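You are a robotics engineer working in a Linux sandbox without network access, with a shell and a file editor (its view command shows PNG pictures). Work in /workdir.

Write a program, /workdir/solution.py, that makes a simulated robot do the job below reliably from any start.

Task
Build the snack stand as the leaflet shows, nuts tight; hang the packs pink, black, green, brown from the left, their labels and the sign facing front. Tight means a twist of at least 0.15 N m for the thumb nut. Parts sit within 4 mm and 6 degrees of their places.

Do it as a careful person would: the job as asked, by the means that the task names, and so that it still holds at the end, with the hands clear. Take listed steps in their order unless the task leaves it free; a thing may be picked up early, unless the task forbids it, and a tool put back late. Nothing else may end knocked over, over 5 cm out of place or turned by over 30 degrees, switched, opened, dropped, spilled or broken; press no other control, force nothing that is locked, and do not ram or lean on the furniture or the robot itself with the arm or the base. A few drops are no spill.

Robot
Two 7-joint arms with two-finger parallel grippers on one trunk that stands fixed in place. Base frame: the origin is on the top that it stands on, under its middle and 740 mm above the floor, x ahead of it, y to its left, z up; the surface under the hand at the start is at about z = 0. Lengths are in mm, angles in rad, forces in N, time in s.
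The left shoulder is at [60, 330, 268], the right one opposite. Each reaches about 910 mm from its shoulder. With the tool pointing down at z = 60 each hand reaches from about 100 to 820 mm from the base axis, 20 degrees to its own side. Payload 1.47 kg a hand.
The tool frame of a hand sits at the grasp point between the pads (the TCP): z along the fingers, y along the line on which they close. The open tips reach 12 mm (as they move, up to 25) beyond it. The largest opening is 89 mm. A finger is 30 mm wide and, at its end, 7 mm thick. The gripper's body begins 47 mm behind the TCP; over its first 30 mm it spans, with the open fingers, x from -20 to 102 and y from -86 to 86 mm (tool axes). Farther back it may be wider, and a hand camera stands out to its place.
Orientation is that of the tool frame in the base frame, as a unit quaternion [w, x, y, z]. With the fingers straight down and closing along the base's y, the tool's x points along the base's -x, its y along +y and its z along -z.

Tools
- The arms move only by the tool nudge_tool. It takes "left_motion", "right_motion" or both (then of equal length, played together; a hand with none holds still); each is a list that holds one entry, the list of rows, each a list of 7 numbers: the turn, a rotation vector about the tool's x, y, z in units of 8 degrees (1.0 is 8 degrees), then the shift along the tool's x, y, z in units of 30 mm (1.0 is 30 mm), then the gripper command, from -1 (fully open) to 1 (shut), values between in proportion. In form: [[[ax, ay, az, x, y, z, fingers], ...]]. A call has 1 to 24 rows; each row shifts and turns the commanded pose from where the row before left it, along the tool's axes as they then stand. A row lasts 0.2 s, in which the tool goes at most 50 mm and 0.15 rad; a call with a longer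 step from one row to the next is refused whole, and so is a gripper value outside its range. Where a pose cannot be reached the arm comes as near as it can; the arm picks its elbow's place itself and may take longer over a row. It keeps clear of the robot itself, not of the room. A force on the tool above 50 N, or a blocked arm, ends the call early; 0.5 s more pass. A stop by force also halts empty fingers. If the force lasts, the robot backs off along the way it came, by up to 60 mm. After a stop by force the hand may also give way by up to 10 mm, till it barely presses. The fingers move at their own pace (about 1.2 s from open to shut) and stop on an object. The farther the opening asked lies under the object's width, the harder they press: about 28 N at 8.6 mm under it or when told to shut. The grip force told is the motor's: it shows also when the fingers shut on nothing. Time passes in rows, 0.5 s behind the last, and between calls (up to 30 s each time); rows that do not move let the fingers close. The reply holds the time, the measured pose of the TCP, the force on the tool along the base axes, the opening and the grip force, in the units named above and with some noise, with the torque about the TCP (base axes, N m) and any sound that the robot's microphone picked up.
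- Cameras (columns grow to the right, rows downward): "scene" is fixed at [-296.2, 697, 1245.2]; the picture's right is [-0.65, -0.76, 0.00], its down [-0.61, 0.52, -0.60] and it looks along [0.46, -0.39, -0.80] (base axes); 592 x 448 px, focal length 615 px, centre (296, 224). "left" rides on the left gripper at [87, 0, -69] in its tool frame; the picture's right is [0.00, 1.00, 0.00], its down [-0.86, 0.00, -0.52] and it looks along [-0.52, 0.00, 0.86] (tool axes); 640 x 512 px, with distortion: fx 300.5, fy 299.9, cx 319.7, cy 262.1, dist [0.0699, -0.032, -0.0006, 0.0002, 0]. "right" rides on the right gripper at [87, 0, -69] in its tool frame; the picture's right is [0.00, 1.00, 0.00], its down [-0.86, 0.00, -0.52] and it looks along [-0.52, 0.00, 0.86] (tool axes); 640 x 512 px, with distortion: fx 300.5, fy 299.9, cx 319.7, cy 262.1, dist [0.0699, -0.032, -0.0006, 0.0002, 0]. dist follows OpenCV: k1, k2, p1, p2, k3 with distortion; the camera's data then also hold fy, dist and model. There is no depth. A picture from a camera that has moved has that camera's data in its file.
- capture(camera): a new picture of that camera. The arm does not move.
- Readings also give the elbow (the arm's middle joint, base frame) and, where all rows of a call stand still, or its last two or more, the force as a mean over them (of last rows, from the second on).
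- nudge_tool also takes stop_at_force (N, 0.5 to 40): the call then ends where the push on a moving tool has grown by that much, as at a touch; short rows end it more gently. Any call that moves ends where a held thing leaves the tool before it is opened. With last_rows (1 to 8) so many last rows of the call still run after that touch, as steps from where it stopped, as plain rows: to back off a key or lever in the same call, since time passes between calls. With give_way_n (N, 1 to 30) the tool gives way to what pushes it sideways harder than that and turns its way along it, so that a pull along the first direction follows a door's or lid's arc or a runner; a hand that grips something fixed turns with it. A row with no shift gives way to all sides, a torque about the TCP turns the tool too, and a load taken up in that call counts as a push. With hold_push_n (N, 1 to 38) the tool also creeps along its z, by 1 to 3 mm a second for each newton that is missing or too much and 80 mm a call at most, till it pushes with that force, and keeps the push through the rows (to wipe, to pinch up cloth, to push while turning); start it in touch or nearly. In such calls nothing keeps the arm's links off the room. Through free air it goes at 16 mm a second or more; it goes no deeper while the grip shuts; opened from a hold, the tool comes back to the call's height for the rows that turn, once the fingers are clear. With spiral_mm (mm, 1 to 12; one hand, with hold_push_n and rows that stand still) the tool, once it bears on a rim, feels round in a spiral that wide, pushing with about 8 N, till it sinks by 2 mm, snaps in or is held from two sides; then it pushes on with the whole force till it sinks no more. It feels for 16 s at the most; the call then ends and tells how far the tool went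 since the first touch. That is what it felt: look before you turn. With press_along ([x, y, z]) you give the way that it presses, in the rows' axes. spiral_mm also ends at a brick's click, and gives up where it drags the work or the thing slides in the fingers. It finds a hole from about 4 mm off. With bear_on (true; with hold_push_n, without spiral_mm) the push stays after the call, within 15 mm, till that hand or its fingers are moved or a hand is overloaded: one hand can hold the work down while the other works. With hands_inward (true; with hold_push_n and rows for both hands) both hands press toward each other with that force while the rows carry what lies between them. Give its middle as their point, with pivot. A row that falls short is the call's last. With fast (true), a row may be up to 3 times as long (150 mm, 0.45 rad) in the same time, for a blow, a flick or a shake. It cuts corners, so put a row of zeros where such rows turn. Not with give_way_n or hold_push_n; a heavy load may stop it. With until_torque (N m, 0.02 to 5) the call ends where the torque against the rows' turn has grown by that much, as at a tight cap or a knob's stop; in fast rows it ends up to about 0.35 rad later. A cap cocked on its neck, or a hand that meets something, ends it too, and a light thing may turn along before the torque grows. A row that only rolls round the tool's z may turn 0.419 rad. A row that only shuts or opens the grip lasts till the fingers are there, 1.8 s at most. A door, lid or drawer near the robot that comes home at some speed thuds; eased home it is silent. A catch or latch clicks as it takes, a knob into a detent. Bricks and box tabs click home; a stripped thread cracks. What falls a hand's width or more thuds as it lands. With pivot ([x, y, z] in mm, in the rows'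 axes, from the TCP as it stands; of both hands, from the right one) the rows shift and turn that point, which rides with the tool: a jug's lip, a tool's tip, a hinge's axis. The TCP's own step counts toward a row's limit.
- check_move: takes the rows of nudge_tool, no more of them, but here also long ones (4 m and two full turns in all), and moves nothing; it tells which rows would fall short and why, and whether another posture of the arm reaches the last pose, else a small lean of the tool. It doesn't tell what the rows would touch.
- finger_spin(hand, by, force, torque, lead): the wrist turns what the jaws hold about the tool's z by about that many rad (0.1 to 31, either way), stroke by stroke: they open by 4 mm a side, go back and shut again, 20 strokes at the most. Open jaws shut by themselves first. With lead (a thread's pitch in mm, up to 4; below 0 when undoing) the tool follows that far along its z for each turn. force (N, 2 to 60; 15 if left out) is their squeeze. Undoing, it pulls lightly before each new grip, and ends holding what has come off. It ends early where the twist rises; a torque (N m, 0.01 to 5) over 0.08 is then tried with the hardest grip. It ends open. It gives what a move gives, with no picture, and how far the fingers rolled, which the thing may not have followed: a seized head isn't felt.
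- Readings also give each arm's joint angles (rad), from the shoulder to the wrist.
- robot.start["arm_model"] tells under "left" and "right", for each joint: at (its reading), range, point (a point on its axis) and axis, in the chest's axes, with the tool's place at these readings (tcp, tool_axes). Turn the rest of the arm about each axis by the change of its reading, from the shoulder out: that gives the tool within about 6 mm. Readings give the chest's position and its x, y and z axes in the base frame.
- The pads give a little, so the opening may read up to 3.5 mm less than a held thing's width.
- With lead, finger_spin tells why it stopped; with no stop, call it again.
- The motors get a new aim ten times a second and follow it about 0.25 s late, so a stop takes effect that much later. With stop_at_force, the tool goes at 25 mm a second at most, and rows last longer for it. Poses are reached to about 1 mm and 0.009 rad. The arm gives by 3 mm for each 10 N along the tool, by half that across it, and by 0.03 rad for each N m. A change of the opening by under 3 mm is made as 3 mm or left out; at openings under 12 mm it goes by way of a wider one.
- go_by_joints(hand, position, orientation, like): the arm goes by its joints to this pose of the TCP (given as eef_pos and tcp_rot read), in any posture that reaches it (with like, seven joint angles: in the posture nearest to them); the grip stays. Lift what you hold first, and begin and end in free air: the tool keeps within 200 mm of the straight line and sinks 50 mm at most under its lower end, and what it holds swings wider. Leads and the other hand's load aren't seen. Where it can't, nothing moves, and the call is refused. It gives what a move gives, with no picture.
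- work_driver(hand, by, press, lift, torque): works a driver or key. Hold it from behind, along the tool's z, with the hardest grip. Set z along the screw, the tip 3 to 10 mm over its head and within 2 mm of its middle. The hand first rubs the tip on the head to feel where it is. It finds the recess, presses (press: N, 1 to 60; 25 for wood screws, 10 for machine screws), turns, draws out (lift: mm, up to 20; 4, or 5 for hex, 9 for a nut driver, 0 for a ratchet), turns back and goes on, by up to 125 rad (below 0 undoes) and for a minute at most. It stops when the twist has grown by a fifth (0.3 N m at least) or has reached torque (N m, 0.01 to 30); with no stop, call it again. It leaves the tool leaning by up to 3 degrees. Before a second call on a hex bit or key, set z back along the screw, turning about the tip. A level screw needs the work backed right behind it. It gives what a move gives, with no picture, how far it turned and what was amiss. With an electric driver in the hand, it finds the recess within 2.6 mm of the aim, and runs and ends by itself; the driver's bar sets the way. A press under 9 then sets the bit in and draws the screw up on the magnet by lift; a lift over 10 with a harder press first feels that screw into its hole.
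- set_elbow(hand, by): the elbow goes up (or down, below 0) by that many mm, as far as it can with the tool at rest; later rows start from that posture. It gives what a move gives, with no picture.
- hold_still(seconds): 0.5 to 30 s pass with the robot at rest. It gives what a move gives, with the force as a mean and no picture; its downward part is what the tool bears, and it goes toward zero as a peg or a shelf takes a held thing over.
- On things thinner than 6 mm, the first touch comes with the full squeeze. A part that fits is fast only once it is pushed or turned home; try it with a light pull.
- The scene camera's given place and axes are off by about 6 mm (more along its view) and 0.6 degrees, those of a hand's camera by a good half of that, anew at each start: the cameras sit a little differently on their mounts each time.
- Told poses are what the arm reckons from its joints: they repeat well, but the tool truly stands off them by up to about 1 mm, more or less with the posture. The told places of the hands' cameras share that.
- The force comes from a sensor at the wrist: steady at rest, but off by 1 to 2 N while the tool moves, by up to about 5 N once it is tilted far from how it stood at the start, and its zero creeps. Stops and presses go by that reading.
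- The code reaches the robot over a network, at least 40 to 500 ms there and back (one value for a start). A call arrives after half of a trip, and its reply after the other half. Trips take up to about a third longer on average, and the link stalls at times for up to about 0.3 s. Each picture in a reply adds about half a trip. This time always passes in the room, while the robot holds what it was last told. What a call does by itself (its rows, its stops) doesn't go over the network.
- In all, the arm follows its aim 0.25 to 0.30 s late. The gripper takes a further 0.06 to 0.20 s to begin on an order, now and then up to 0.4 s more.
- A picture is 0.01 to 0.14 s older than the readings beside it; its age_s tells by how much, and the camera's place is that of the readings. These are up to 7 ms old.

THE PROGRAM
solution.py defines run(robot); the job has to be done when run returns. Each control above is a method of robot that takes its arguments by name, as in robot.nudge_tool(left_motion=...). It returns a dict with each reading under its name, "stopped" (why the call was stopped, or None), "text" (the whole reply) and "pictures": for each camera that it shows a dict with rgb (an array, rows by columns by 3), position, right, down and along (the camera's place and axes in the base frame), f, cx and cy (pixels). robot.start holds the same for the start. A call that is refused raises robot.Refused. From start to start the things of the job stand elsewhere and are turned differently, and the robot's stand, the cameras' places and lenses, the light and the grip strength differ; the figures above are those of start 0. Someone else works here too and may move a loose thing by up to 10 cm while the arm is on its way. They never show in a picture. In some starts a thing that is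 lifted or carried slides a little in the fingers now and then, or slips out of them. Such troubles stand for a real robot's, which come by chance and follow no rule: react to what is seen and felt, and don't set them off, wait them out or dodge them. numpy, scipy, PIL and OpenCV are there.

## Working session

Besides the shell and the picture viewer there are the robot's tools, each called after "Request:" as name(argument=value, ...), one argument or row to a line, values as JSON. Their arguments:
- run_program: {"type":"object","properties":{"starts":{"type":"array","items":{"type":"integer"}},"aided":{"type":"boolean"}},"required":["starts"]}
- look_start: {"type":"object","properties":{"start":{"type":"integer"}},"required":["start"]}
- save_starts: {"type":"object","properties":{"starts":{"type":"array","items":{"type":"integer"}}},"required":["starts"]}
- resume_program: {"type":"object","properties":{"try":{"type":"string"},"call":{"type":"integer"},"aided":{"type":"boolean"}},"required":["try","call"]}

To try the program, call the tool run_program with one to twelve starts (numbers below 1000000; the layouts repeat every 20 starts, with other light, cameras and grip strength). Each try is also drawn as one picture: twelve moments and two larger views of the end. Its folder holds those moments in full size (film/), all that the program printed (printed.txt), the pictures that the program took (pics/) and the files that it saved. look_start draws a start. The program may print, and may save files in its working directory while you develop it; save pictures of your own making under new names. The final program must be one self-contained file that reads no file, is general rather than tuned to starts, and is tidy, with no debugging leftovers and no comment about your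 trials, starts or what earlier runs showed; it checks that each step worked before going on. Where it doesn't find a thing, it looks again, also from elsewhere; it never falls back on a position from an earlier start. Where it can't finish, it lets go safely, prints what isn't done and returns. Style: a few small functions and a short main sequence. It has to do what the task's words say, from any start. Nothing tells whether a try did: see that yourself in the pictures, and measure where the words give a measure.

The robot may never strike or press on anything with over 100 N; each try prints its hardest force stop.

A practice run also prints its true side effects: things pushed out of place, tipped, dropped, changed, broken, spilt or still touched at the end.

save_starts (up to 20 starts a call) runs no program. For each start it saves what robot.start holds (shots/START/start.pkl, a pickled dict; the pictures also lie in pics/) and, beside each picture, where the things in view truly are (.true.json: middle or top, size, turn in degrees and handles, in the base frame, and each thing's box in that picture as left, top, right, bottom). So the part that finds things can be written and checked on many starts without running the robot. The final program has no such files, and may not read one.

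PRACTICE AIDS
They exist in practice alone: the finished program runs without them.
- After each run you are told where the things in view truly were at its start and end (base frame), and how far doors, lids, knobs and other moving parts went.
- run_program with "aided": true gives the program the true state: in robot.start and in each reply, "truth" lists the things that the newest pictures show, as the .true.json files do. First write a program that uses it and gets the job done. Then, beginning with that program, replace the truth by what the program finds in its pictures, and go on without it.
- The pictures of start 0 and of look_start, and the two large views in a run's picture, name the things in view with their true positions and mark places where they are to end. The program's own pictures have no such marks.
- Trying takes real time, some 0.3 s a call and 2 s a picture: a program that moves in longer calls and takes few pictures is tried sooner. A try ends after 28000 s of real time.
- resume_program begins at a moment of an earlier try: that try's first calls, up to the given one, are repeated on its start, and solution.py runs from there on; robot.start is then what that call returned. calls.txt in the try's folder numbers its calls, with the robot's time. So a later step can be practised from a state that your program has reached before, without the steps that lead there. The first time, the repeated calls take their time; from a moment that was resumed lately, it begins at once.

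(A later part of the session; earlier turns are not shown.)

```bash
cd /workdir; cat $(ls -d runs/*/ | tail -1)log.txt | cut -c1-420
```

```text
  #1 r go_by t2.0 p[393.9 -59.9 379.9] y-0.0 z[-0.27 -0.01] w88.8/0 F[0.  0.3 0.2] M[-0.04 -0.01  0.  ] [ 0.8  0.1 -0.2  1.5  0.2  1.8 -2.5]   
  #2 picture r0
  #3 r nudge1 t4.7 p[393.9 -60.1 379.7] y-0.0 z[-0.28 -0.01] w13.9/0 F[0.  0.3 0.2] M[-0.04 -0.01  0.  ]    
  #4 picture rf
  #5 r nudge1 t7.5 p[393.9 -60.1 379.6] y-0.0 z[-0.28 -0.01] w88.3/0 F[-0.1  0.3  0.4] M[-0.03 -0.03  0.  ]    
  #6 r go_by t9.9 p[ 329.9 -344.1  379.2] y-90.0 z[-0.    0.28] w88.3/0 F[0.3 0.1 0.5] M[ 0.    0.02 -0.01] [-0.2 -0.6 -0.1  2.2  0.2  1.7 -1.8]   
  #7 picture r1
  #8 r go_by t14.0 p[ 285.9 -220.5  379.3] y-179.9 z[0.28 0.  ] w88.3/0 F[0.  0.2 0.4] M[-0.04  0.    0.01] [ 0.3 -1.   0.2  2.4  0.   1.4  0.4]   
  #9 picture r2
[ 0.42  0.21 -8.34  0.2  -0.04 -0.24]
  #10 r go_by t17.0 p[ 129.8 -330.3  500.1] y119.9 z[ 0.01 -0.  ] w88.3/0 F[0.  0.1 0.3] M[-0.01  0.01  0.  ] [ 0.  -1.  -0.   1.9 -0.   2.3  1.1]   
  #11 l go_by t19.0 p[380.2 202.5 379.2] y20.0 z[-0.26 -0.1 ] w88.8/0 F[-0.2  0.2  0.4] M[-0.04 -0.04  0.01] [ 0.3 -0.2 -0.1  1.8  0.2  1.8 -2.5]   
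  #12 picture l0
  #13 l nudge1 t21.6 p[380.3 202.3 379.1] y19.9 z[-0.26 -0.1 ] w13.9/0 F[-0.1  0.3  0.4] M[-0.06 -0.04  0.01]    
  #14 picture lf
  #15 l nudge1 t24.2 p[380.2 202.3 379. ] y19.9 z[-0.26 -0.1 ] w88.8/0 F[0.  0.2 0.5] M[-0.04 -0.03  0.  ]    
  #16 l go_by t26.9 p[288.5 329.2 379.4] y129.9 z[ 0.18 -0.21] w88.8/0 F[0.1 0.1 0. ] M[-0.02  0.01 -0.01] [-0.2 -1.  -0.1  2.4  0.2  1.6 -1.1]   
  #17 picture l1
  #18 l go_by t32.1 p[329.8 225.7 379.8] y-90.0 z[-0.    0.28] w88.8/0 F[-0.1  0.   0.2] M[ 0.   -0.01 -0.01] [ 0.5 -0.5  0.1  2.1 -0.2  1.7  2.1]   
  #19 picture l2
[-3.54  2.64 -2.72 -0.07  0.09 -0.  ]
  #20 l nudge1 t35.0 p[329.8 225.9 379.7] y-90.1 z[-0.    0.28] w39.6/0 F[-0.2  0.1  0.2] M[-0.01 -0.02 -0.01]    
  #21 l go_by t36.9 p[475.8 282.2 243.9] y-90.2 z[-0.01  0.  ] w39.6/0 F[-0.1  0.1  0.2] M[-0.03 -0.02  0.  ] [ 0.1 -0.2  0.   2.2  0.   1.1  1.7]   
  #22 picture 022l
  #23 l nudge2 t38.6 p[475.4 281.8 173. ] y-90.1 z[-0.  0.] w39.6/0 F[-0.2  0.1  0.1] M[-0.01 -0.03  0.  ]    
  #24 l nudge1 t40.7 p[475.7 281.8 173.5] y-90.1 z[-0.  0.] w16.1/28 F[0.1 0.1 0.2] M[-0.02 -0.02  0.01]    
  #25 l nudge4 t42.4 p[475.3 282.3 303.7] y-90.2 z[-0.  0.] w16.1/28 F[ 0.4  0.1 -0.8] M[-0.01  0.06  0.  ]    
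  #26 picture 026l
  #27 l go_by t49.0 p[ 327.8 -197.9  301.2] y-44.8 z[0. 0.] w16.1/28 F[-0.1  0.1 -0.8] M[-0.01 -0.01  0.  ] [ 0.8  0.4  0.4  1.3 -0.2  1.5 -2.7]   
  #28 l nudge3 t50.5 p[ 328.2 -197.9  212.2] y-44.8 z[0. 0.] w16.1/28 F[-0.2  0.2 -0.6] M[-0.02 -0.01  0.  ]    
  #29 l nudge1 t51.6 p[ 327.8 -198.1  209.5] y-45.2 z[-0.01 -0.  ] w16.1/28 F[-0.4  0.1 -0.8] M[-0.02 -0.06  0.  ]    
  #30 l nudge1 t52.6 p[ 328.6 -197.7  211.4] y-45.3 z[0. 0.] w16.1/28 F[ 0.   0.3 -0.8] M[-0.05  0.    0.  ]    
  #31 l nudge1 t53.7 p[ 327.5 -198.4  211. ] y-44.8 z[0. 0.] w16.1/28 F[-0.2  0.2 -0.6] M[-0.03 -0.03  0.01]    
  #32 picture 032l
  #33 l nudge3 t73.7 p[ 322.2 -197.9  174.6] y-44.5 z[ 0.02 -0.01] w16.1/28 F[2.5 0.5 7.3] M[ 0.07 -0.37  0.  ]  {'hold_push_n': 20, 'spiral_mm': 5}  the left tool went since the first touch: [-5.7, 1.2, -1.3]
  #34 picture 034l
  #35 l nudge1 t76.1 p[ 322.5 -197.5  174.5] y-44.6 z[ 0.02 -0.01] w40.1/0 F[-0.2 -0.2  0.2] M[ 0.02 -0.03  0.  ]    
  #36 l nudge3 t77.6 p[ 320.2 -197.2  258. ] y-45.0 z[ 0. -0.] w40.1/0 F[-0.2  0.1 -0.3] M[-0.02 -0.04  0.  ]    
  #37 picture 037l
[{'name': 'post', 'centre': [328.0, -200.0, 103.0], 'size': [16.0, 16.0, 193.0], 'yaw': -36.0, 'tilt': 0, 'foot_top_z': [6.0, 199.0]}, {'name': 'post', 'centre': [479.0, 346.0, 101.0], 'size': [16.0, 16.0, 193.0], 'yaw': -92.0, 'tilt': 0, 'foot_top_z': [4.0, 197.0]}]
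  #38 l nudge1 t79.2 p[ 320.5 -197.2  258.1] y-45.0 z[ 0. -0.] w40.1/0 F[-0.1  0.1  0.1] M[-0.01 -0.01  0.  ]    
  #39 l go_by t85.1 p[478.8 346.3 243.7] y-90.1 z[ 0. -0.] w40.1/0 F[0.  0.1 0.1] M[-0.01  0.    0.  ] [-0.  -0.2  0.   2.2  0.   1.1  1.5]   
  #40 picture 040l
  #41 l nudge2 t86.8 p[478.9 346.3 174.2] y-90.1 z[0. 0.] w40.1/0 F[-0.4  0.3 -0.2] M[-0.05 -0.07  0.  ]    
  #42 l nudge1 t88.6 p[478.7 346.3 173.9] y-90.1 z[ 0. -0.] w16.1/28 F[-0.2  0.1  0.2] M[-0.01 -0.03  0.  ]    
  #43 l nudge4 t90.3 p[478.5 346.  303.5] y-90.1 z[0. 0.] w16.1/28 F[ 0.  0. -1.] M[0.   0.01 0.  ]    
  #44 picture 044l
  #45 l go_by t92.8 p[327.5 181.9 301. ] y-90.1 z[0. 0.] w16.1/28 F[-0.3  0.2 -0.7] M[-0.02 -0.04  0.  ] [ 0.4 -0.6  0.   2.4  0.   1.4  2. ]   
  #46 l nudge3 t94.2 p[327.6 182.3 210.9] y-90.1 z[ 0. -0.] w16.1/28 F[-0.3  0.5 -0.8] M[-0.07 -0.04  0.  ]    
  #47 l nudge1 t95.5 p[328.  181.6 210.7] y-90.1 z[ 0. -0.] w16.1/28 F[-0.3  0.4 -0.8] M[-0.06 -0.04  0.  ]    
  #48 l nudge1 t96.6 p[328.2 181.5 211.5] y-90.1 z[ 0. -0.] w16.1/28 F[-0.4  0.3 -0.9] M[-0.04 -0.06  0.  ]    
  #49 l nudge1 t97.6 p[328.4 182.9 211.1] y-89.6 z[-0.    0.01] w16.1/28 F[-0.4  0.1 -0.7] M[-0.01 -0.06  0.  ]    
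  #50 picture 050l
  #51 l nudge3 t115.8 p[328.2 187.  204.4] y-89.8 z[ 0. -0.] w16.1/28 F[-0.4 -0.4  8.5] M[-0.15  0.11 -0.01]  {'hold_push_n': 20, 'spiral_mm': 5}  the left tool went since the first touch: [-1.1, 5.2, -1.4]
  #52 picture 052l
  #53 l nudge1 t118.4 p[328.4 187.1 204.4] y-89.8 z[ 0. -0.] w40.1/0 F[0.  0.2 0. ] M[-0.03  0.    0.  ]    
  #54 l nudge3 t119.9 p[326.8 188.1 289.5] y-89.8 z[-0.  0.] w40.1/0 F[0.2 0.3 0.1] M[-0.05  0.03  0.  ]    
  #55 picture 055l
[{'name': 'post', 'centre': [328.0, -200.0, 103.0], 'size': [16.0, 16.0, 193.0], 'yaw': -36.0, 'tilt': 0, 'foot_top_z': [6.0, 199.0]}, {'name': 'post', 'centre': [97.0, 242.0, 8.0], 'size': [16.0, 16.0, 193.0], 'yaw': -44.0, 'tilt': 90, 'foot_top_z': [-2.0, 18.0]}]
```

```bash
cd /workdir; ls; wc -l src/*.py; cat src/a_geom.py src/b_cam.py
```

```text
ba.py
devlib.py
exp.py
expbase.py
fingerfit.py
pics
runs
shots
solution.py
src
start0
tmp
tri.py
v.py
   71 src/a_geom.py
  160 src/b_cam.py
  151 src/c_world.py
  193 src/d_arm.py
   63 src/dev0.py
   24 src/kin0.py
   36 src/zdev.py
  698 total
import itertools

import cv2
import numpy as np
from scipy import ndimage
from scipy.optimize import least_squares
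from scipy.spatial.distance import cdist
from scipy.spatial.transform import Rotation

X, Y, Z = np.eye(3)


# ---------------------------------------------------------------- poses (4 x 4, mm)

def frame(rot=np.eye(3), at=(0, 0, 0)):
    pose = np.eye(4)
    pose[:3, :3], pose[:3, 3] = rot, at
    return pose


def shift(x=0.0, y=0.0, z=0.0):
    return frame(at=(x, y, z))


def turn(axis, degrees):
    return frame(Rotation.from_rotvec(np.radians(degrees) * np.asarray(axis, float)).as_matrix())


def twist(six):
    """The pose for a shift (mm) and a rotation vector (degrees)."""
    return frame(Rotation.from_rotvec(np.radians(six[3:6])).as_matrix(), six[:3])


def untwist(pose):
    return np.r_[pose[:3, 3], np.degrees(Rotation.from_matrix(pose[:3, :3]).as_rotvec())]


def inv(pose):
    return frame(pose[:3, :3].T, -pose[:3, :3].T @ pose[:3, 3])


def apply(pose, points):
    return np.asarray(points, float) @ pose[:3, :3].T + pose[:3, 3]


def flat(at, yaw=0.0):
    return frame(at=at) @ turn(Z, yaw)


def yaw_of(pose):
    return np.degrees(np.arctan2(pose[1, 0], pose[0, 0]))


def unit(vector):
    return vector / np.maximum(np.linalg.norm(vector, axis=-1, keepdims=True), 1e-9)


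def norm(vector):
    return np.linalg.norm(vector, axis=-1)


def wrap(degrees):
    return (degrees + 180) % 360 - 180


DOWN = turn(Y, 180)


def pointing(at, yaw=0.0, pitch=0.0, roll=0.0):
    """A tool pose. At 0, 0, 0 it points down, with its camera on the robot's side."""
    return flat(at, yaw) @ DOWN @ turn(Y, pitch) @ turn(X, roll)


# ---------------------------------------------------------------- pictures

MOUNT = frame(Rotation.from_euler("ZXY", [90, -31.12, 0], degrees=True).as_matrix(), (86.7, 0, -69.2))


def tip_reach(opening):
    """How far the fingertips lie beyond the TCP."""
    return np.sqrt(55 ** 2 - (opening / 2 - 8.9) ** 2) - 30


class Picture:
    """A picture of a hand camera, with the lens and the place of the hand."""

    def __init__(self, data, tcp, opening, mount):
        self.rgb = np.ascontiguousarray(data["rgb"], np.uint8)
        left, _, right = np.linalg.svd(np.c_[data["right"], data["down"], data["along"]])
        self.tool = frame(left @ right @ MOUNT[:3, :3].T, tcp)
        self.pose = self.tool @ mount
        self.opening = opening
        self.focal = np.array([data["f"], data.get("fy", data["f"])])
        self.centre = np.array([data["cx"], data["cy"]])
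        self.dist = np.array(data.get("dist", np.zeros(5)), float)

    def distort(self, plane):
        k1, k2, p1, p2, k3 = self.dist
        x, y = plane[..., 0], plane[..., 1]
        r2 = np.minimum(x * x + y * y, 2.2)
        gain = 1 + r2 * (k1 + r2 * (k2 + r2 * k3))
        return np.stack([x * gain + 2 * p1 * x * y + p2 * (r2 + 2 * x * x),
                         y * gain + p1 * (r2 + 2 * y * y) + 2 * p2 * x * y], -1)

    def pixels(self, points):
        local = (np.asarray(points, float) - self.pose[:3, 3]) @ self.pose[:3, :3]
        return self.distort(local[..., :2] / np.maximum(local[..., 2:], 1.0)) * self.focal + self.centre

    def local_rays(self, pixels):
        seen = (np.asarray(pixels, float) - self.centre) / self.focal
        plane = seen.copy()
        for _ in range(6):
            plane += seen - self.distort(plane)
        return unit(np.concatenate([plane, np.ones_like(plane[..., :1])], -1))

    def rays(self, pixels):
        return self.local_rays(pixels) @ self.pose[:3, :3].T

    def at_height(self, pixels, z):
        rays = self.rays(pixels)
        return self.pose[:3, 3] + rays * (z - self.pose[2, 3]) / np.minimum(rays[..., 2:], -1e-3)


def sample(image, pixels):
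    flat_pixels = np.asarray(pixels, np.float32).reshape(-1, 2)
    values = ndimage.map_coordinates(image, flat_pixels.T[::-1], order=1, mode="nearest", output=np.float32)
    return values.reshape(np.shape(pixels)[:-1])


def find_edges(image, pixels, normals, reach):
    """Where the image falls most steeply along each normal: the offsets (px) and the heights of the steps."""
    offsets = np.arange(-reach - 1.5, reach + 1.51, 0.5)
    along = normals[:, ::-1] * [-1, 1]
    profile = sum(sample(image, (pixels + side * along)[:, None] + offsets[:, None] * normals[:, None])
                  for side in (-1, 0, 1)) / 3
    slope = profile[:, :-4] + profile[:, 1:-3] - profile[:, 3:-1] - profile[:, 4:]
    offsets, rows = offsets[2:-2], np.arange(len(pixels))
    best = (slope * np.exp(-0.5 * (offsets / reach) ** 2)).argmax(1)
    for _ in range(3):
        best = np.clip(best, 1, len(offsets) - 2)
        before, peak, after = (slope[rows, best + step] for step in (-1, 0, 1))
        found = offsets[best] + 0.5 * np.clip(0.5 * (before - after) / np.minimum(before - 2 * peak + after, -1e-6), -1, 1)
        best = best + np.argmax([before, peak, after], 0) - 1
    return found, peak


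# ---------------------------------------------------------------- calibration of a hand camera

FINGER_EDGES = (  # from, to (x, y from the pad, z from the tip), outward, number of points
    ((15.5, 3, -1.9), (15.4, 6, -1.8), Z, 4),
    ((16.4, 6.3, -1.9), (16.6, 6.4, -17.8), Y, 10),
    ((8.5, 13.3, -18.2), (8.4, 13.55, -38.5), Y, 12),
    ((11.3, 0.73, -0.8), (-11.7, 0.63, -1.2), -Y, 10),
    ((-13.9, 0.64, -4), (-14.3, 0.6, -34.1), -Y, 12),
)


def finger_outline(picture):
    """Points on the fingers' outline (base frame) with their normals in the picture."""
    points, normals = [], []
    for start, end, outward, count in FINGER_EDGES:
        for mirror in ((1, 1, 1), (1, -1, 1)):
            line = (np.linspace(start, end, count) + (0, picture.opening / 2, tip_reach(picture.opening))) * mirror
            pixels = picture.pixels(apply(picture.tool, line))
            normal = unit(pixels[-1] - pixels[0])[::-1] * [-1, 1]
            away = picture.pixels(apply(picture.tool, line[0] + outward * mirror)) - pixels[0]
            points.append(apply(picture.tool, line))
            normals.append(np.tile(normal * np.sign(normal @ away), (count, 1)))
    return np.vstack(points), np.vstack(normals)


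def shared_spots(pictures):
    """Rays (camera axes) to spots that two of the pictures share: first, second, ray, ray."""
    sift, found, pairs = cv2.SIFT_create(2000, contrastThreshold=0.02, enable_precise_upscale=True), [], []
    for picture in pictures:
        spots, codes = sift.detectAndCompute(cv2.cvtColor(picture.rgb, cv2.COLOR_RGB2GRAY), None)
        found.append((picture.local_rays([spot.pt for spot in spots]), codes))
    for i, j in itertools.combinations(range(len(pictures)), 2):
        one, two = pictures[i].pose, pictures[j].pose
        for best, second in cv2.BFMatcher().knnMatch(found[i][1], found[j][1], 2):
            if best.distance < 0.7 * second.distance:
                a, b = found[i][0][best.queryIdx], found[j][0][best.trainIdx]
                system, gap = np.c_[one[:3, :3] @ a, -two[:3, :3] @ b], two[:3, 3] - one[:3, 3]
                depths = np.linalg.lstsq(system, gap, rcond=None)[0]
                if norm(system @ depths - gap) < 14 and 150 < depths.min() and depths.max() < 800:
                    pairs.append(np.r_[i, j, a, b])
    return np.reshape(pairs, (-1, 8))


def calibrate(finger_pictures, scene_pictures):
    """The camera's place on the hand, from the fingers' outline and from spots seen out of several poses."""
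    spots = shared_spots(scene_pictures)
    first, second = spots[:, 0].astype(int), spots[:, 1].astype(int)
    tools = np.array([picture.tool for picture in scene_pictures])
    darkness = [-picture.rgb.mean(2, dtype=np.float32) for picture in finger_pictures]

    def mount_all(error):
        for picture in finger_pictures + scene_pictures:
            picture.pose = picture.tool @ MOUNT @ twist(error)

    def contrast(error):
        mount_all(error)
        total = 0.0
        for picture, image, (points, normals) in zip(finger_pictures, darkness, outlines):
            pixels = picture.pixels(points)
            total += np.clip(sample(image, pixels - 2 * normals) - sample(image, pixels + 2 * normals), -40, 40).sum()
        return total

    def misfit(error):
        mount_all(error)
        edges = [(((picture.pixels(points) - target) * normals).sum(1) + error[6]) * weight
                 for picture, (points, normals), (target, weight) in zip(finger_pictures, outlines, targets)]
        poses = tools @ MOUNT @ twist(error)
        a = np.einsum("nij,nj->ni", poses[first, :3, :3], spots[:, 2:5])
        b = np.einsum("nij,nj->ni", poses[second, :3, :3], spots[:, 5:8])
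        gap = unit(poses[first, :3, 3] - poses[second, :3, 3])
        skew = (np.cross(a, b) * gap).sum(1) / np.hypot(norm(np.cross(a, gap)), norm(np.cross(b, gap)))
        return np.concatenate(edges + [300 * skew, error / [20, 20, 20, 2, 2, 2, 3]])

    outlines = [finger_outline(picture) for picture in finger_pictures]
    steps = np.arange(-9, 9.1, 1.5)
    error = max((np.r_[x, y, 2 * z, 0, 0, 0, 0] for x in steps for y in steps for z in steps[3:-3]), key=contrast)
    for reach in (5, 3, 2):
        mount_all(error)
        targets = []
        for picture, image, (points, normals) in zip(finger_pictures, darkness, outlines):
            offsets, step = find_edges(image, picture.pixels(points), normals, reach)
            targets.append((picture.pixels(points) + offsets[:, None] * normals, np.clip(step / 40, 0, 1)))
        error = least_squares(misfit, error, loss="cauchy", f_scale=reach / 4).x
    mount_all(error)
    return MOUNT @ twist(error)
```

```bash
cd /workdir; cat src/c_world.py src/d_arm.py
```

```text
# ---------------------------------------------------------------- solids and clearance

def box(x0, x1, y0, y1, z0, z1):
    return np.array(list(itertools.product((x0, x1), (y0, y1), (z0, z1))), float)


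def rod(start, end, radius, sides=16):
    axis = unit(np.subtract(end, start))
    across = unit(np.cross(axis, X if abs(axis[0]) < 0.7 else Y))
    angles = np.linspace(0, 2 * np.pi, sides, endpoint=False)[:, None]
    ring = radius * (np.cos(angles) * across + np.sin(angles) * np.cross(axis, across))
    return np.vstack([ring + start, ring + end])


def mirrored(solids):
    return solids + [solid * (1, -1, 1) for solid in solids]


def finger_solids(opening):
    """The fingers and their links, in the tool frame."""
    gap, tip = opening / 2, tip_reach(opening)
    link = np.vstack([box(-15, 15, gap + 3, gap + 20, tip - 52, tip - 38),
                      box(-15, 15, gap + 12, gap + 34, tip - 69, tip - 55)])
    knuckle = np.vstack([box(-15, 15, gap + 3, gap + 20, tip - 52, tip - 40), box(-15, 15, 12, 44, -90, -70)])
    return mirrored([box(-16, 16, gap, gap + 7, tip - 39, tip),
                     box(-11, 11, gap + 7, gap + 13.5, tip - 50, tip - 13), link, knuckle])


def hand_balls(opening):
    """The gripper and its camera as balls (x, y, z, radius) in the tool frame."""
    gap, tip = opening / 2, tip_reach(opening)
    side = [(x, gap + y, tip - z, 1.0) for x in (-15, -7.5, 0, 7.5, 15) for y in (1, 6) for z in (1, 7, 14, 24, 37)]
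    side += [(x, gap + 9.5, tip - z, 4.0) for x in (-7, 7) for z in (17, 27, 37)]
    side += [(x, gap + y, tip - z, 9.0) for x in (-8, 8) for y, z in ((12, 46), (19, 54), (26, 62), (18, 78))]
    side += [(0, 30, -82, 30.0), (0, 22, -115, 34.0), (88, 10, -76, 21.0)]
    middle = [(0, 0, -75, 32.0), (0, 0, -110, 40.0), (0, 0, -150, 44.0), (68, 0, -100, 14.0), (50, 0, -122, 14.0)]
    return np.array(side + [(x, -y, z, r) for x, y, z, r in side] + middle)


def balls_on(solids, spacing=12.0):
    """Points (radius 0) spread through the solids' boxes."""
    points = []
    for solid in solids:
        axes = [np.linspace(low, high, int((high - low) / spacing) + 2) for low, high in zip(solid.min(0), solid.max(0))]
        points += list(itertools.product(*axes, [0.0]))
    return np.array(points)


def placed(pose, balls):
    return np.c_[apply(pose, balls[:, :3]), balls[:, 3]]


class Room:
    """What the arms must not touch, as named sets of boxes."""

    def __init__(self):
        self.boxes = {}

    def put(self, name, pose, solids):
        self.boxes[name] = [(pose @ frame(at=(solid.min(0) + solid.max(0)) / 2), np.ptp(solid, axis=0) / 2)
                            for solid in solids]

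    def remove(self, name):
        self.boxes.pop(name, None)

    def clearance(self, balls, ignore=()):
        """The gap between each ball and the nearest box."""
        centres = balls[..., :3]
        low, high = centres.reshape(-1, 3).min(0) - 110, centres.reshape(-1, 3).max(0) + 110
        gaps = np.full(centres.shape[:-1], 110.0)
        for name, boxes in self.boxes.items():
            for pose, half in boxes if name not in ignore else ():
                reach = np.abs(pose[:3, :3]) @ half
                if (pose[:3, 3] + reach > low).all() and (pose[:3, 3] - reach < high).all():
                    outside = np.abs((centres - pose[:3, 3]) @ pose[:3, :3]) - half
                    gaps = np.minimum(gaps, norm(np.maximum(outside, 0)) + np.minimum(outside.max(-1), 0))
        return gaps - balls[..., 3]


# ---------------------------------------------------------------- arm kinematics

def between(start, end, step=45.0, angle=8.0):
    """Poses along the straight way from start (left out) to end."""
    spin, way = untwist(inv(start) @ end)[3:], end[:3, 3] - start[:3, 3]
    count = int(max(1, np.ceil(norm(way) / step), np.ceil(norm(spin) / angle)))
    return [frame(at=way * k / count) @ start @ twist(np.r_[0, 0, 0, spin * k / count]) for k in range(1, count + 1)]


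class Chain:
    """The joints of one arm. All methods work on many postures at once."""

    def __init__(self, model, chest):
        self.zero, self.limits = np.array(model["at"]), np.array(model["range"])
        self.points, self.axes = apply(chest, model["point"]), unit(np.array(model["axis"]) @ chest[:3, :3].T)
        left, _, right = np.linalg.svd(np.array(model["tool_axes"]).T)
        self.tool = chest @ frame(left @ right, model["tcp"])

    def forward(self, joints):
        """The tool's poses and the joints' points and axes."""
        rot, at, points, axes = np.tile(np.eye(3), (len(joints), 1, 1)), np.zeros((len(joints), 3)), [], []
        for point, axis, angles in zip(self.points, self.axes, (joints - self.zero).T[..., None, None]):
            points.append(rot @ point + at)
            axes.append(rot @ axis)
            cross = np.cross(np.eye(3), axis)
            rot = rot @ (np.eye(3) + np.sin(angles) * cross + (1 - np.cos(angles)) * (cross @ cross))
            at = points[-1] - rot @ point
        poses = np.tile(np.eye(4), (len(joints), 1, 1))
        poses[:, :3, :3], poses[:, :3, 3] = rot, at
        return poses @ self.tool, np.stack(points, 1), np.stack(axes, 1)

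    def solve(self, pose, joints, steps=8, weights=np.ones(7)):
        """The postures nearest to these that reach the pose, and which of them got there."""
        joints = np.array(joints, float)
        for _ in range(steps):
            tools, points, axes = self.forward(joints)
            error = np.c_[(pose[:3, 3] - tools[:, :3, 3]) / 300,
                          Rotation.from_matrix(pose[:3, :3] @ tools[:, :3, :3].transpose(0, 2, 1)).as_rotvec()]
            if np.abs(error).max() < 2e-3:
                break
            slope = np.concatenate([np.cross(axes, tools[:, None, :3, 3] - points) / 300, axes], 2) * weights[:, None]
            change = (slope @ np.linalg.solve(slope.transpose(0, 2, 1) @ slope + 1e-3 * np.eye(6), error[..., None]))
            joints += change[..., 0] * weights / np.maximum(1, np.abs(change).max(1) / 0.5)
        return joints, np.abs(error).max(1) < 4e-3

    def slack(self, joints):
        return np.minimum(joints - self.limits[:, 0], self.limits[:, 1] - joints).min(-1)

    def postures(self, pose):
        """Different postures for one pose, within the joints' ranges."""
        way = pose[:3, 3] - 150 * pose[:3, 2] - self.points[0]
        heading = np.arctan2(way[1], way[0]) * np.sign(self.axes[0, 2])
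        seeds = [(heading + swing, -0.3, -swing, 2.1, wrist, 1.3 if abs(wrist) < 2 else -1.0, 0)
                 for swing in (0, -0.25, 0.25, -0.5, 0.5, -0.8, 0.8, -1.1, 1.1) for wrist in (0, -1.2, 1.2, -2.6, 2.6)]
        joints, reached = self.solve(pose, seeds, 30, np.array([0.15, 1, 1, 1, 1, 1, 1]))
        joints[:, ::2] = np.radians(wrap(np.degrees(joints[:, ::2])))
        joints = joints[reached & (self.slack(joints) > 0.03)]
        return joints[np.unique(np.round(joints / 0.15), axis=0, return_index=True)[1]]

    def balls(self, joints, hand):
        """Balls for the upper arm (first four), the forearm and wrist (next seven) and the hand."""
        tools, points, axes = self.forward(joints)
        shoulder, top, elbow, wrist, flange = (points[:, k] for k in (1, 2, 3, 4, 6))
        root = wrist + axes[:, 4] * ((elbow - wrist) * axes[:, 4]).sum(1, keepdims=True)
        links = [(shoulder + (top - shoulder) * part, 58) for part in (0.35, 0.65, 0.9)] + [(elbow, 68)]
        links += [(root + (wrist - root) * part, radius) for part, radius in ((0.15, 52), (0.35, 48), (0.55, 46), (0.78, 50))]
        links += [(wrist, 58), (flange + 80 * -tools[:, :3, 2], 50), (flange + 30 * -tools[:, :3, 2], 44)]
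        arm = np.stack([np.c_[centre, np.full(len(joints), radius)] for centre, radius in links], 1)
        centres = np.einsum("nij,kj->nki", tools[:, :3, :3], hand[:, :3]) + tools[:, None, :3, 3]
        return np.concatenate([arm, np.dstack([centres, np.tile(hand[:, 3], (len(joints), 1))])], 1)


# ---------------------------------------------------------------- moving the arms

class Failed(Exception):
    """A step did not work out."""


class Arm:
    """One arm with its gripper and its camera."""

    def __init__(self, robot, side, reading, room):
        self.robot, self.side, self.reading, self.room = robot, side, reading, room
        self.chain = Chain(reading["arm_model"][side], frame(np.array(reading["chest axes"]).T, reading["chest position"]))
        self.aim, self.asked = self.pose, self.width
        self.mount, self.load, self.other = MOUNT, np.zeros((0, 4)), None

    @property
    def pose(self):
        w, x, y, z = self.reading[self.side + "_tcp_rot"]
        return frame(Rotation.from_quat([x, y, z, w]).as_matrix(), self.reading[self.side + "_eef_pos"])

    @property
    def joints(self):
        return np.array(self.reading[self.side + "_joint angles"])

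    @property
    def width(self):
        return self.reading[self.side + "_grip_width"]

    @property
    def force(self):
        return np.array(self.reading[self.side + "_ft_force"])

    @property
    def torque(self):
        return np.array(self.reading[self.side + "_wrist_torque"])

    def call(self, control, **arguments):
        """Runs a control of the robot and tells why it stopped, if it did."""
        self.reading.update(getattr(self.robot, control)(**arguments))
        return self.reading["stopped"]

    def capture(self):
        data = self.robot.capture(camera=self.side)["pictures"][self.side]
        return Picture(data, self.pose[:3, 3], self.width, self.mount)

    def play(self, steps, **options):
        """Plays (pose, opening) steps as rows and tells why they stopped, if they did."""
        for first in range(0, len(steps), 24):
            rows = []
            for pose, opening in steps[first:first + 24]:
                change = untwist(inv(self.aim) @ pose)
                rows.append([*map(float, change[3:] / 8), *map(float, change[:3] / 30),
                             float(np.clip(1 - 2 * opening / 89, -1, 1))])
                self.aim, self.asked = pose, opening
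            stopped = self.call("nudge_tool", **{self.side + "_motion": [rows]}, **options)
            off = untwist(inv(self.aim) @ self.pose)
            if stopped or "hold_push_n" in options or "give_way_n" in options \
                    or norm(off[:3]) > 2.5 + 0.3 * norm(self.force) or norm(off[3:]) > 1.5 + 2 * norm(self.torque):
                self.aim = self.pose
            if stopped:
                return stopped
        return None

    def move(self, *poses, step=40.0, angle=7.0, **options):
        """Straight moves through the poses."""
        way = [self.aim]
        for pose in poses:
            way += between(way[-1], pose, step, angle)
        return self.play([(pose, self.asked) for pose in way[1:]], **options)

    def settle(self, pose, within=0.35):
        """A straight move in free air, corrected till the hand reads the pose."""
        self.move(pose)
        for _ in range(3):
            off = untwist(inv(self.pose) @ pose)
            if norm(off[:3]) < within and norm(off[3:]) < within / 2:
                break
            self.move(self.aim @ twist(off))
            self.aim = pose

    def grip(self, opening):
        self.play([(self.aim, opening)])
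        return self.width

    def gaps(self, joints, opening=None, ignore=()):
        """The clearance of each posture to the room, the other arm and the arm's own column."""
        balls = self.chain.balls(joints, np.vstack([hand_balls(opening or self.width), self.load]))
        other = self.other.chain.balls(self.other.joints[None], np.vstack([hand_balls(self.other.width)[-23:],
                                                                         self.other.load[::5]]))[0]
        columns = [np.array([(*arm.chain.points[0][:2], z, radius) for z, radius in
                             ((-20, 66), (40, 48), (90, 48), (140, 48), (190, 50), (250, 56), (290, 56))])
                   for arm in (self, self.other)]
        gaps = self.room.clearance(balls, ignore).min(1)
        for mine, theirs in ((balls, np.vstack([other, columns[1]]) + (0, 0, 0, 15)), (balls[:, 8:], columns[0])):
            apart = cdist(mine[..., :3].reshape(-1, 3), theirs[:, :3]) - theirs[:, 3]
            gaps = np.minimum(gaps, (apart.min(1).reshape(len(joints), -1) - mine[..., 3]).min(1))
        return gaps

    def choices(self, pose, then=(), margin=3.0, ignore=()):
        """Postures for the pose, best first, from which the straight moves to the next poses work too."""
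        start = joints = self.chain.postures(pose)
        if not len(start):
            return start
        good, slack = self.gaps(start) > margin, self.chain.slack(start)
        for before, after in zip((pose, *then), then):
            for point in between(before, after, 30.0):
                joints, reached = self.chain.solve(point, joints)
                slack, good = np.minimum(slack, self.chain.slack(joints)), good & reached
            good &= self.room.clearance(self.chain.balls(joints, np.zeros((0, 4))), ignore).min(1) > margin
        cost = (np.abs(start[:, 2]) + 0.3 * np.abs(start[:, 4]) + 0.25 * np.abs(start - self.joints).sum(1)
                + 8 * np.maximum(0, 0.3 - slack))
        order = np.argsort(cost)
        return start[order[(good & (slack > 0.04))[order]]]

    def is_clear(self, start, end, margin, upright):
        """Whether the straight way in joint space is free, and keeps the tool's lean where that is asked."""
        way = np.linspace(start, end, int(np.abs(end - start).max() / 0.05) + 3)
        tools = self.chain.forward(way)[0]
        if upright and -tools[:, 2, 2].max() < np.cos(np.arccos(-tools[[0, -1], 2, 2].max()) + np.radians(20)):
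            return False
        from_ends = np.minimum(norm(tools[:, :3, 3] - tools[0, :3, 3]), norm(tools[:, :3, 3] - tools[-1, :3, 3]))
        needed = np.minimum(margin, self.gaps(way[[0, -1]]).min() - 1.5 + 0.15 * from_ends)
        return all((self.gaps(way[k::4]) >= needed[k::4]).all() for k in (2, 0, 1, 3) if k < len(way))

    def raised(self, joints):
        """The posture and some like it with the hand higher."""
        pose, found = self.chain.forward(joints[None])[0][0], [joints]
        for height in range(30, 331, 30):
            joints, reached = self.chain.solve(shift(z=height) @ pose, np.atleast_2d(joints))
            if not reached[0] or self.chain.slack(joints[0]) < 0.02:
                break
            found += [joints[0]] if height in (60, 150, 240, 330) else []
        return found

    def route(self, goal, margin, upright):
        """Postures that lead to the goal through free air, or None."""
        starts, ends = self.raised(self.joints), self.raised(goal)
        starts = [joints for k, joints in enumerate(starts) if k == 0 or self.is_clear(starts[0], joints, margin, upright)]
        ends = [joints for k, joints in enumerate(ends) if k == 0 or self.is_clear(joints, goal, margin, upright)]
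        for i, j in sorted(itertools.product(range(len(starts)), range(len(ends))), key=sum):
            if self.is_clear(starts[i], ends[j], margin, upright):
                return [starts[i]] * (i > 0) + [ends[j]] * (j > 0) + [goal]
        dice = np.random.default_rng(0)
        for spread in np.linspace(0.1, 0.8, 80):
            start, end = starts[dice.integers(len(starts))], ends[dice.integers(len(ends))]
            via = (start + end) / 2 + dice.normal(0, spread, 7)
            tool = self.chain.forward(via[None])[0][0]
            if self.chain.slack(via) > 0.1 and self.gaps(via[None])[0] > margin + 10 and (not upright or tool[2, 2] < -0.9) \
                    and self.is_clear(start, via, margin, upright) and self.is_clear(via, end, margin, upright):
                return [start, via, end, goal]
        return None

    def swing(self, goal, pose=None):
        """Goes to a posture by the joints, in legs short enough that the tool keeps near a straight line."""
        start = self.joints
        tools = self.chain.forward(np.linspace(start, goal, 9))[0]
        bulge = tools[:, :3, 3] - np.linspace(tools[0, :3, 3], tools[-1, :3, 3], 9)
        if norm(bulge).max() > 130 or tools[:, 2, 3].min() < tools[[0, -1], 2, 3].min() - 30:
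            self.swing((start + goal) / 2)
            return self.swing(goal, pose)
        if pose is None and np.abs(goal - start).max() < 0.03:
            return None
        pose = tools[-1] if pose is None else pose
        x, y, z, w = map(float, Rotation.from_matrix(pose[:3, :3]).as_quat())
        stopped = self.call("go_by_joints", hand=self.side, position=pose[:3, 3].tolist(), orientation=[w, x, y, z],
                            like=goal.tolist())
        self.aim = self.pose if stopped else pose
        if stopped:
            raise Failed(f"the {self.side} arm was stopped on its way: {stopped}")
        return None

    def travel(self, pose, then=(), margin=15.0, upright=False, ignore=()):
        """Goes to the pose through free air, in a posture that suits the moves after it. Tells whether it could."""
        for goal in self.choices(pose, then, ignore=ignore)[:5]:
            legs = self.route(goal, margin, upright)
            if legs:
                try:
                    for leg in legs[:-1]:
                        self.swing(leg)
                    self.swing(goal, pose)
                    return True
                except self.robot.Refused:
                    continue
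        return False


def viewing(target, distance, yaw, lean=0.0, above=15.0):
    """The tool pose whose camera sees the target clear of the fingers, along a ray that leans so far from the plumb."""
    pose = pointing((0, 0, 0), yaw, 31.1 - above - lean)
    ray = flat((0, 0, 0), yaw)[:3, :3] @ (np.sin(np.radians(lean)), 0, -np.cos(np.radians(lean)))
    return frame(pose[:3, :3], np.asarray(target) - distance * ray - apply(pose, MOUNT[:3, 3]))
```

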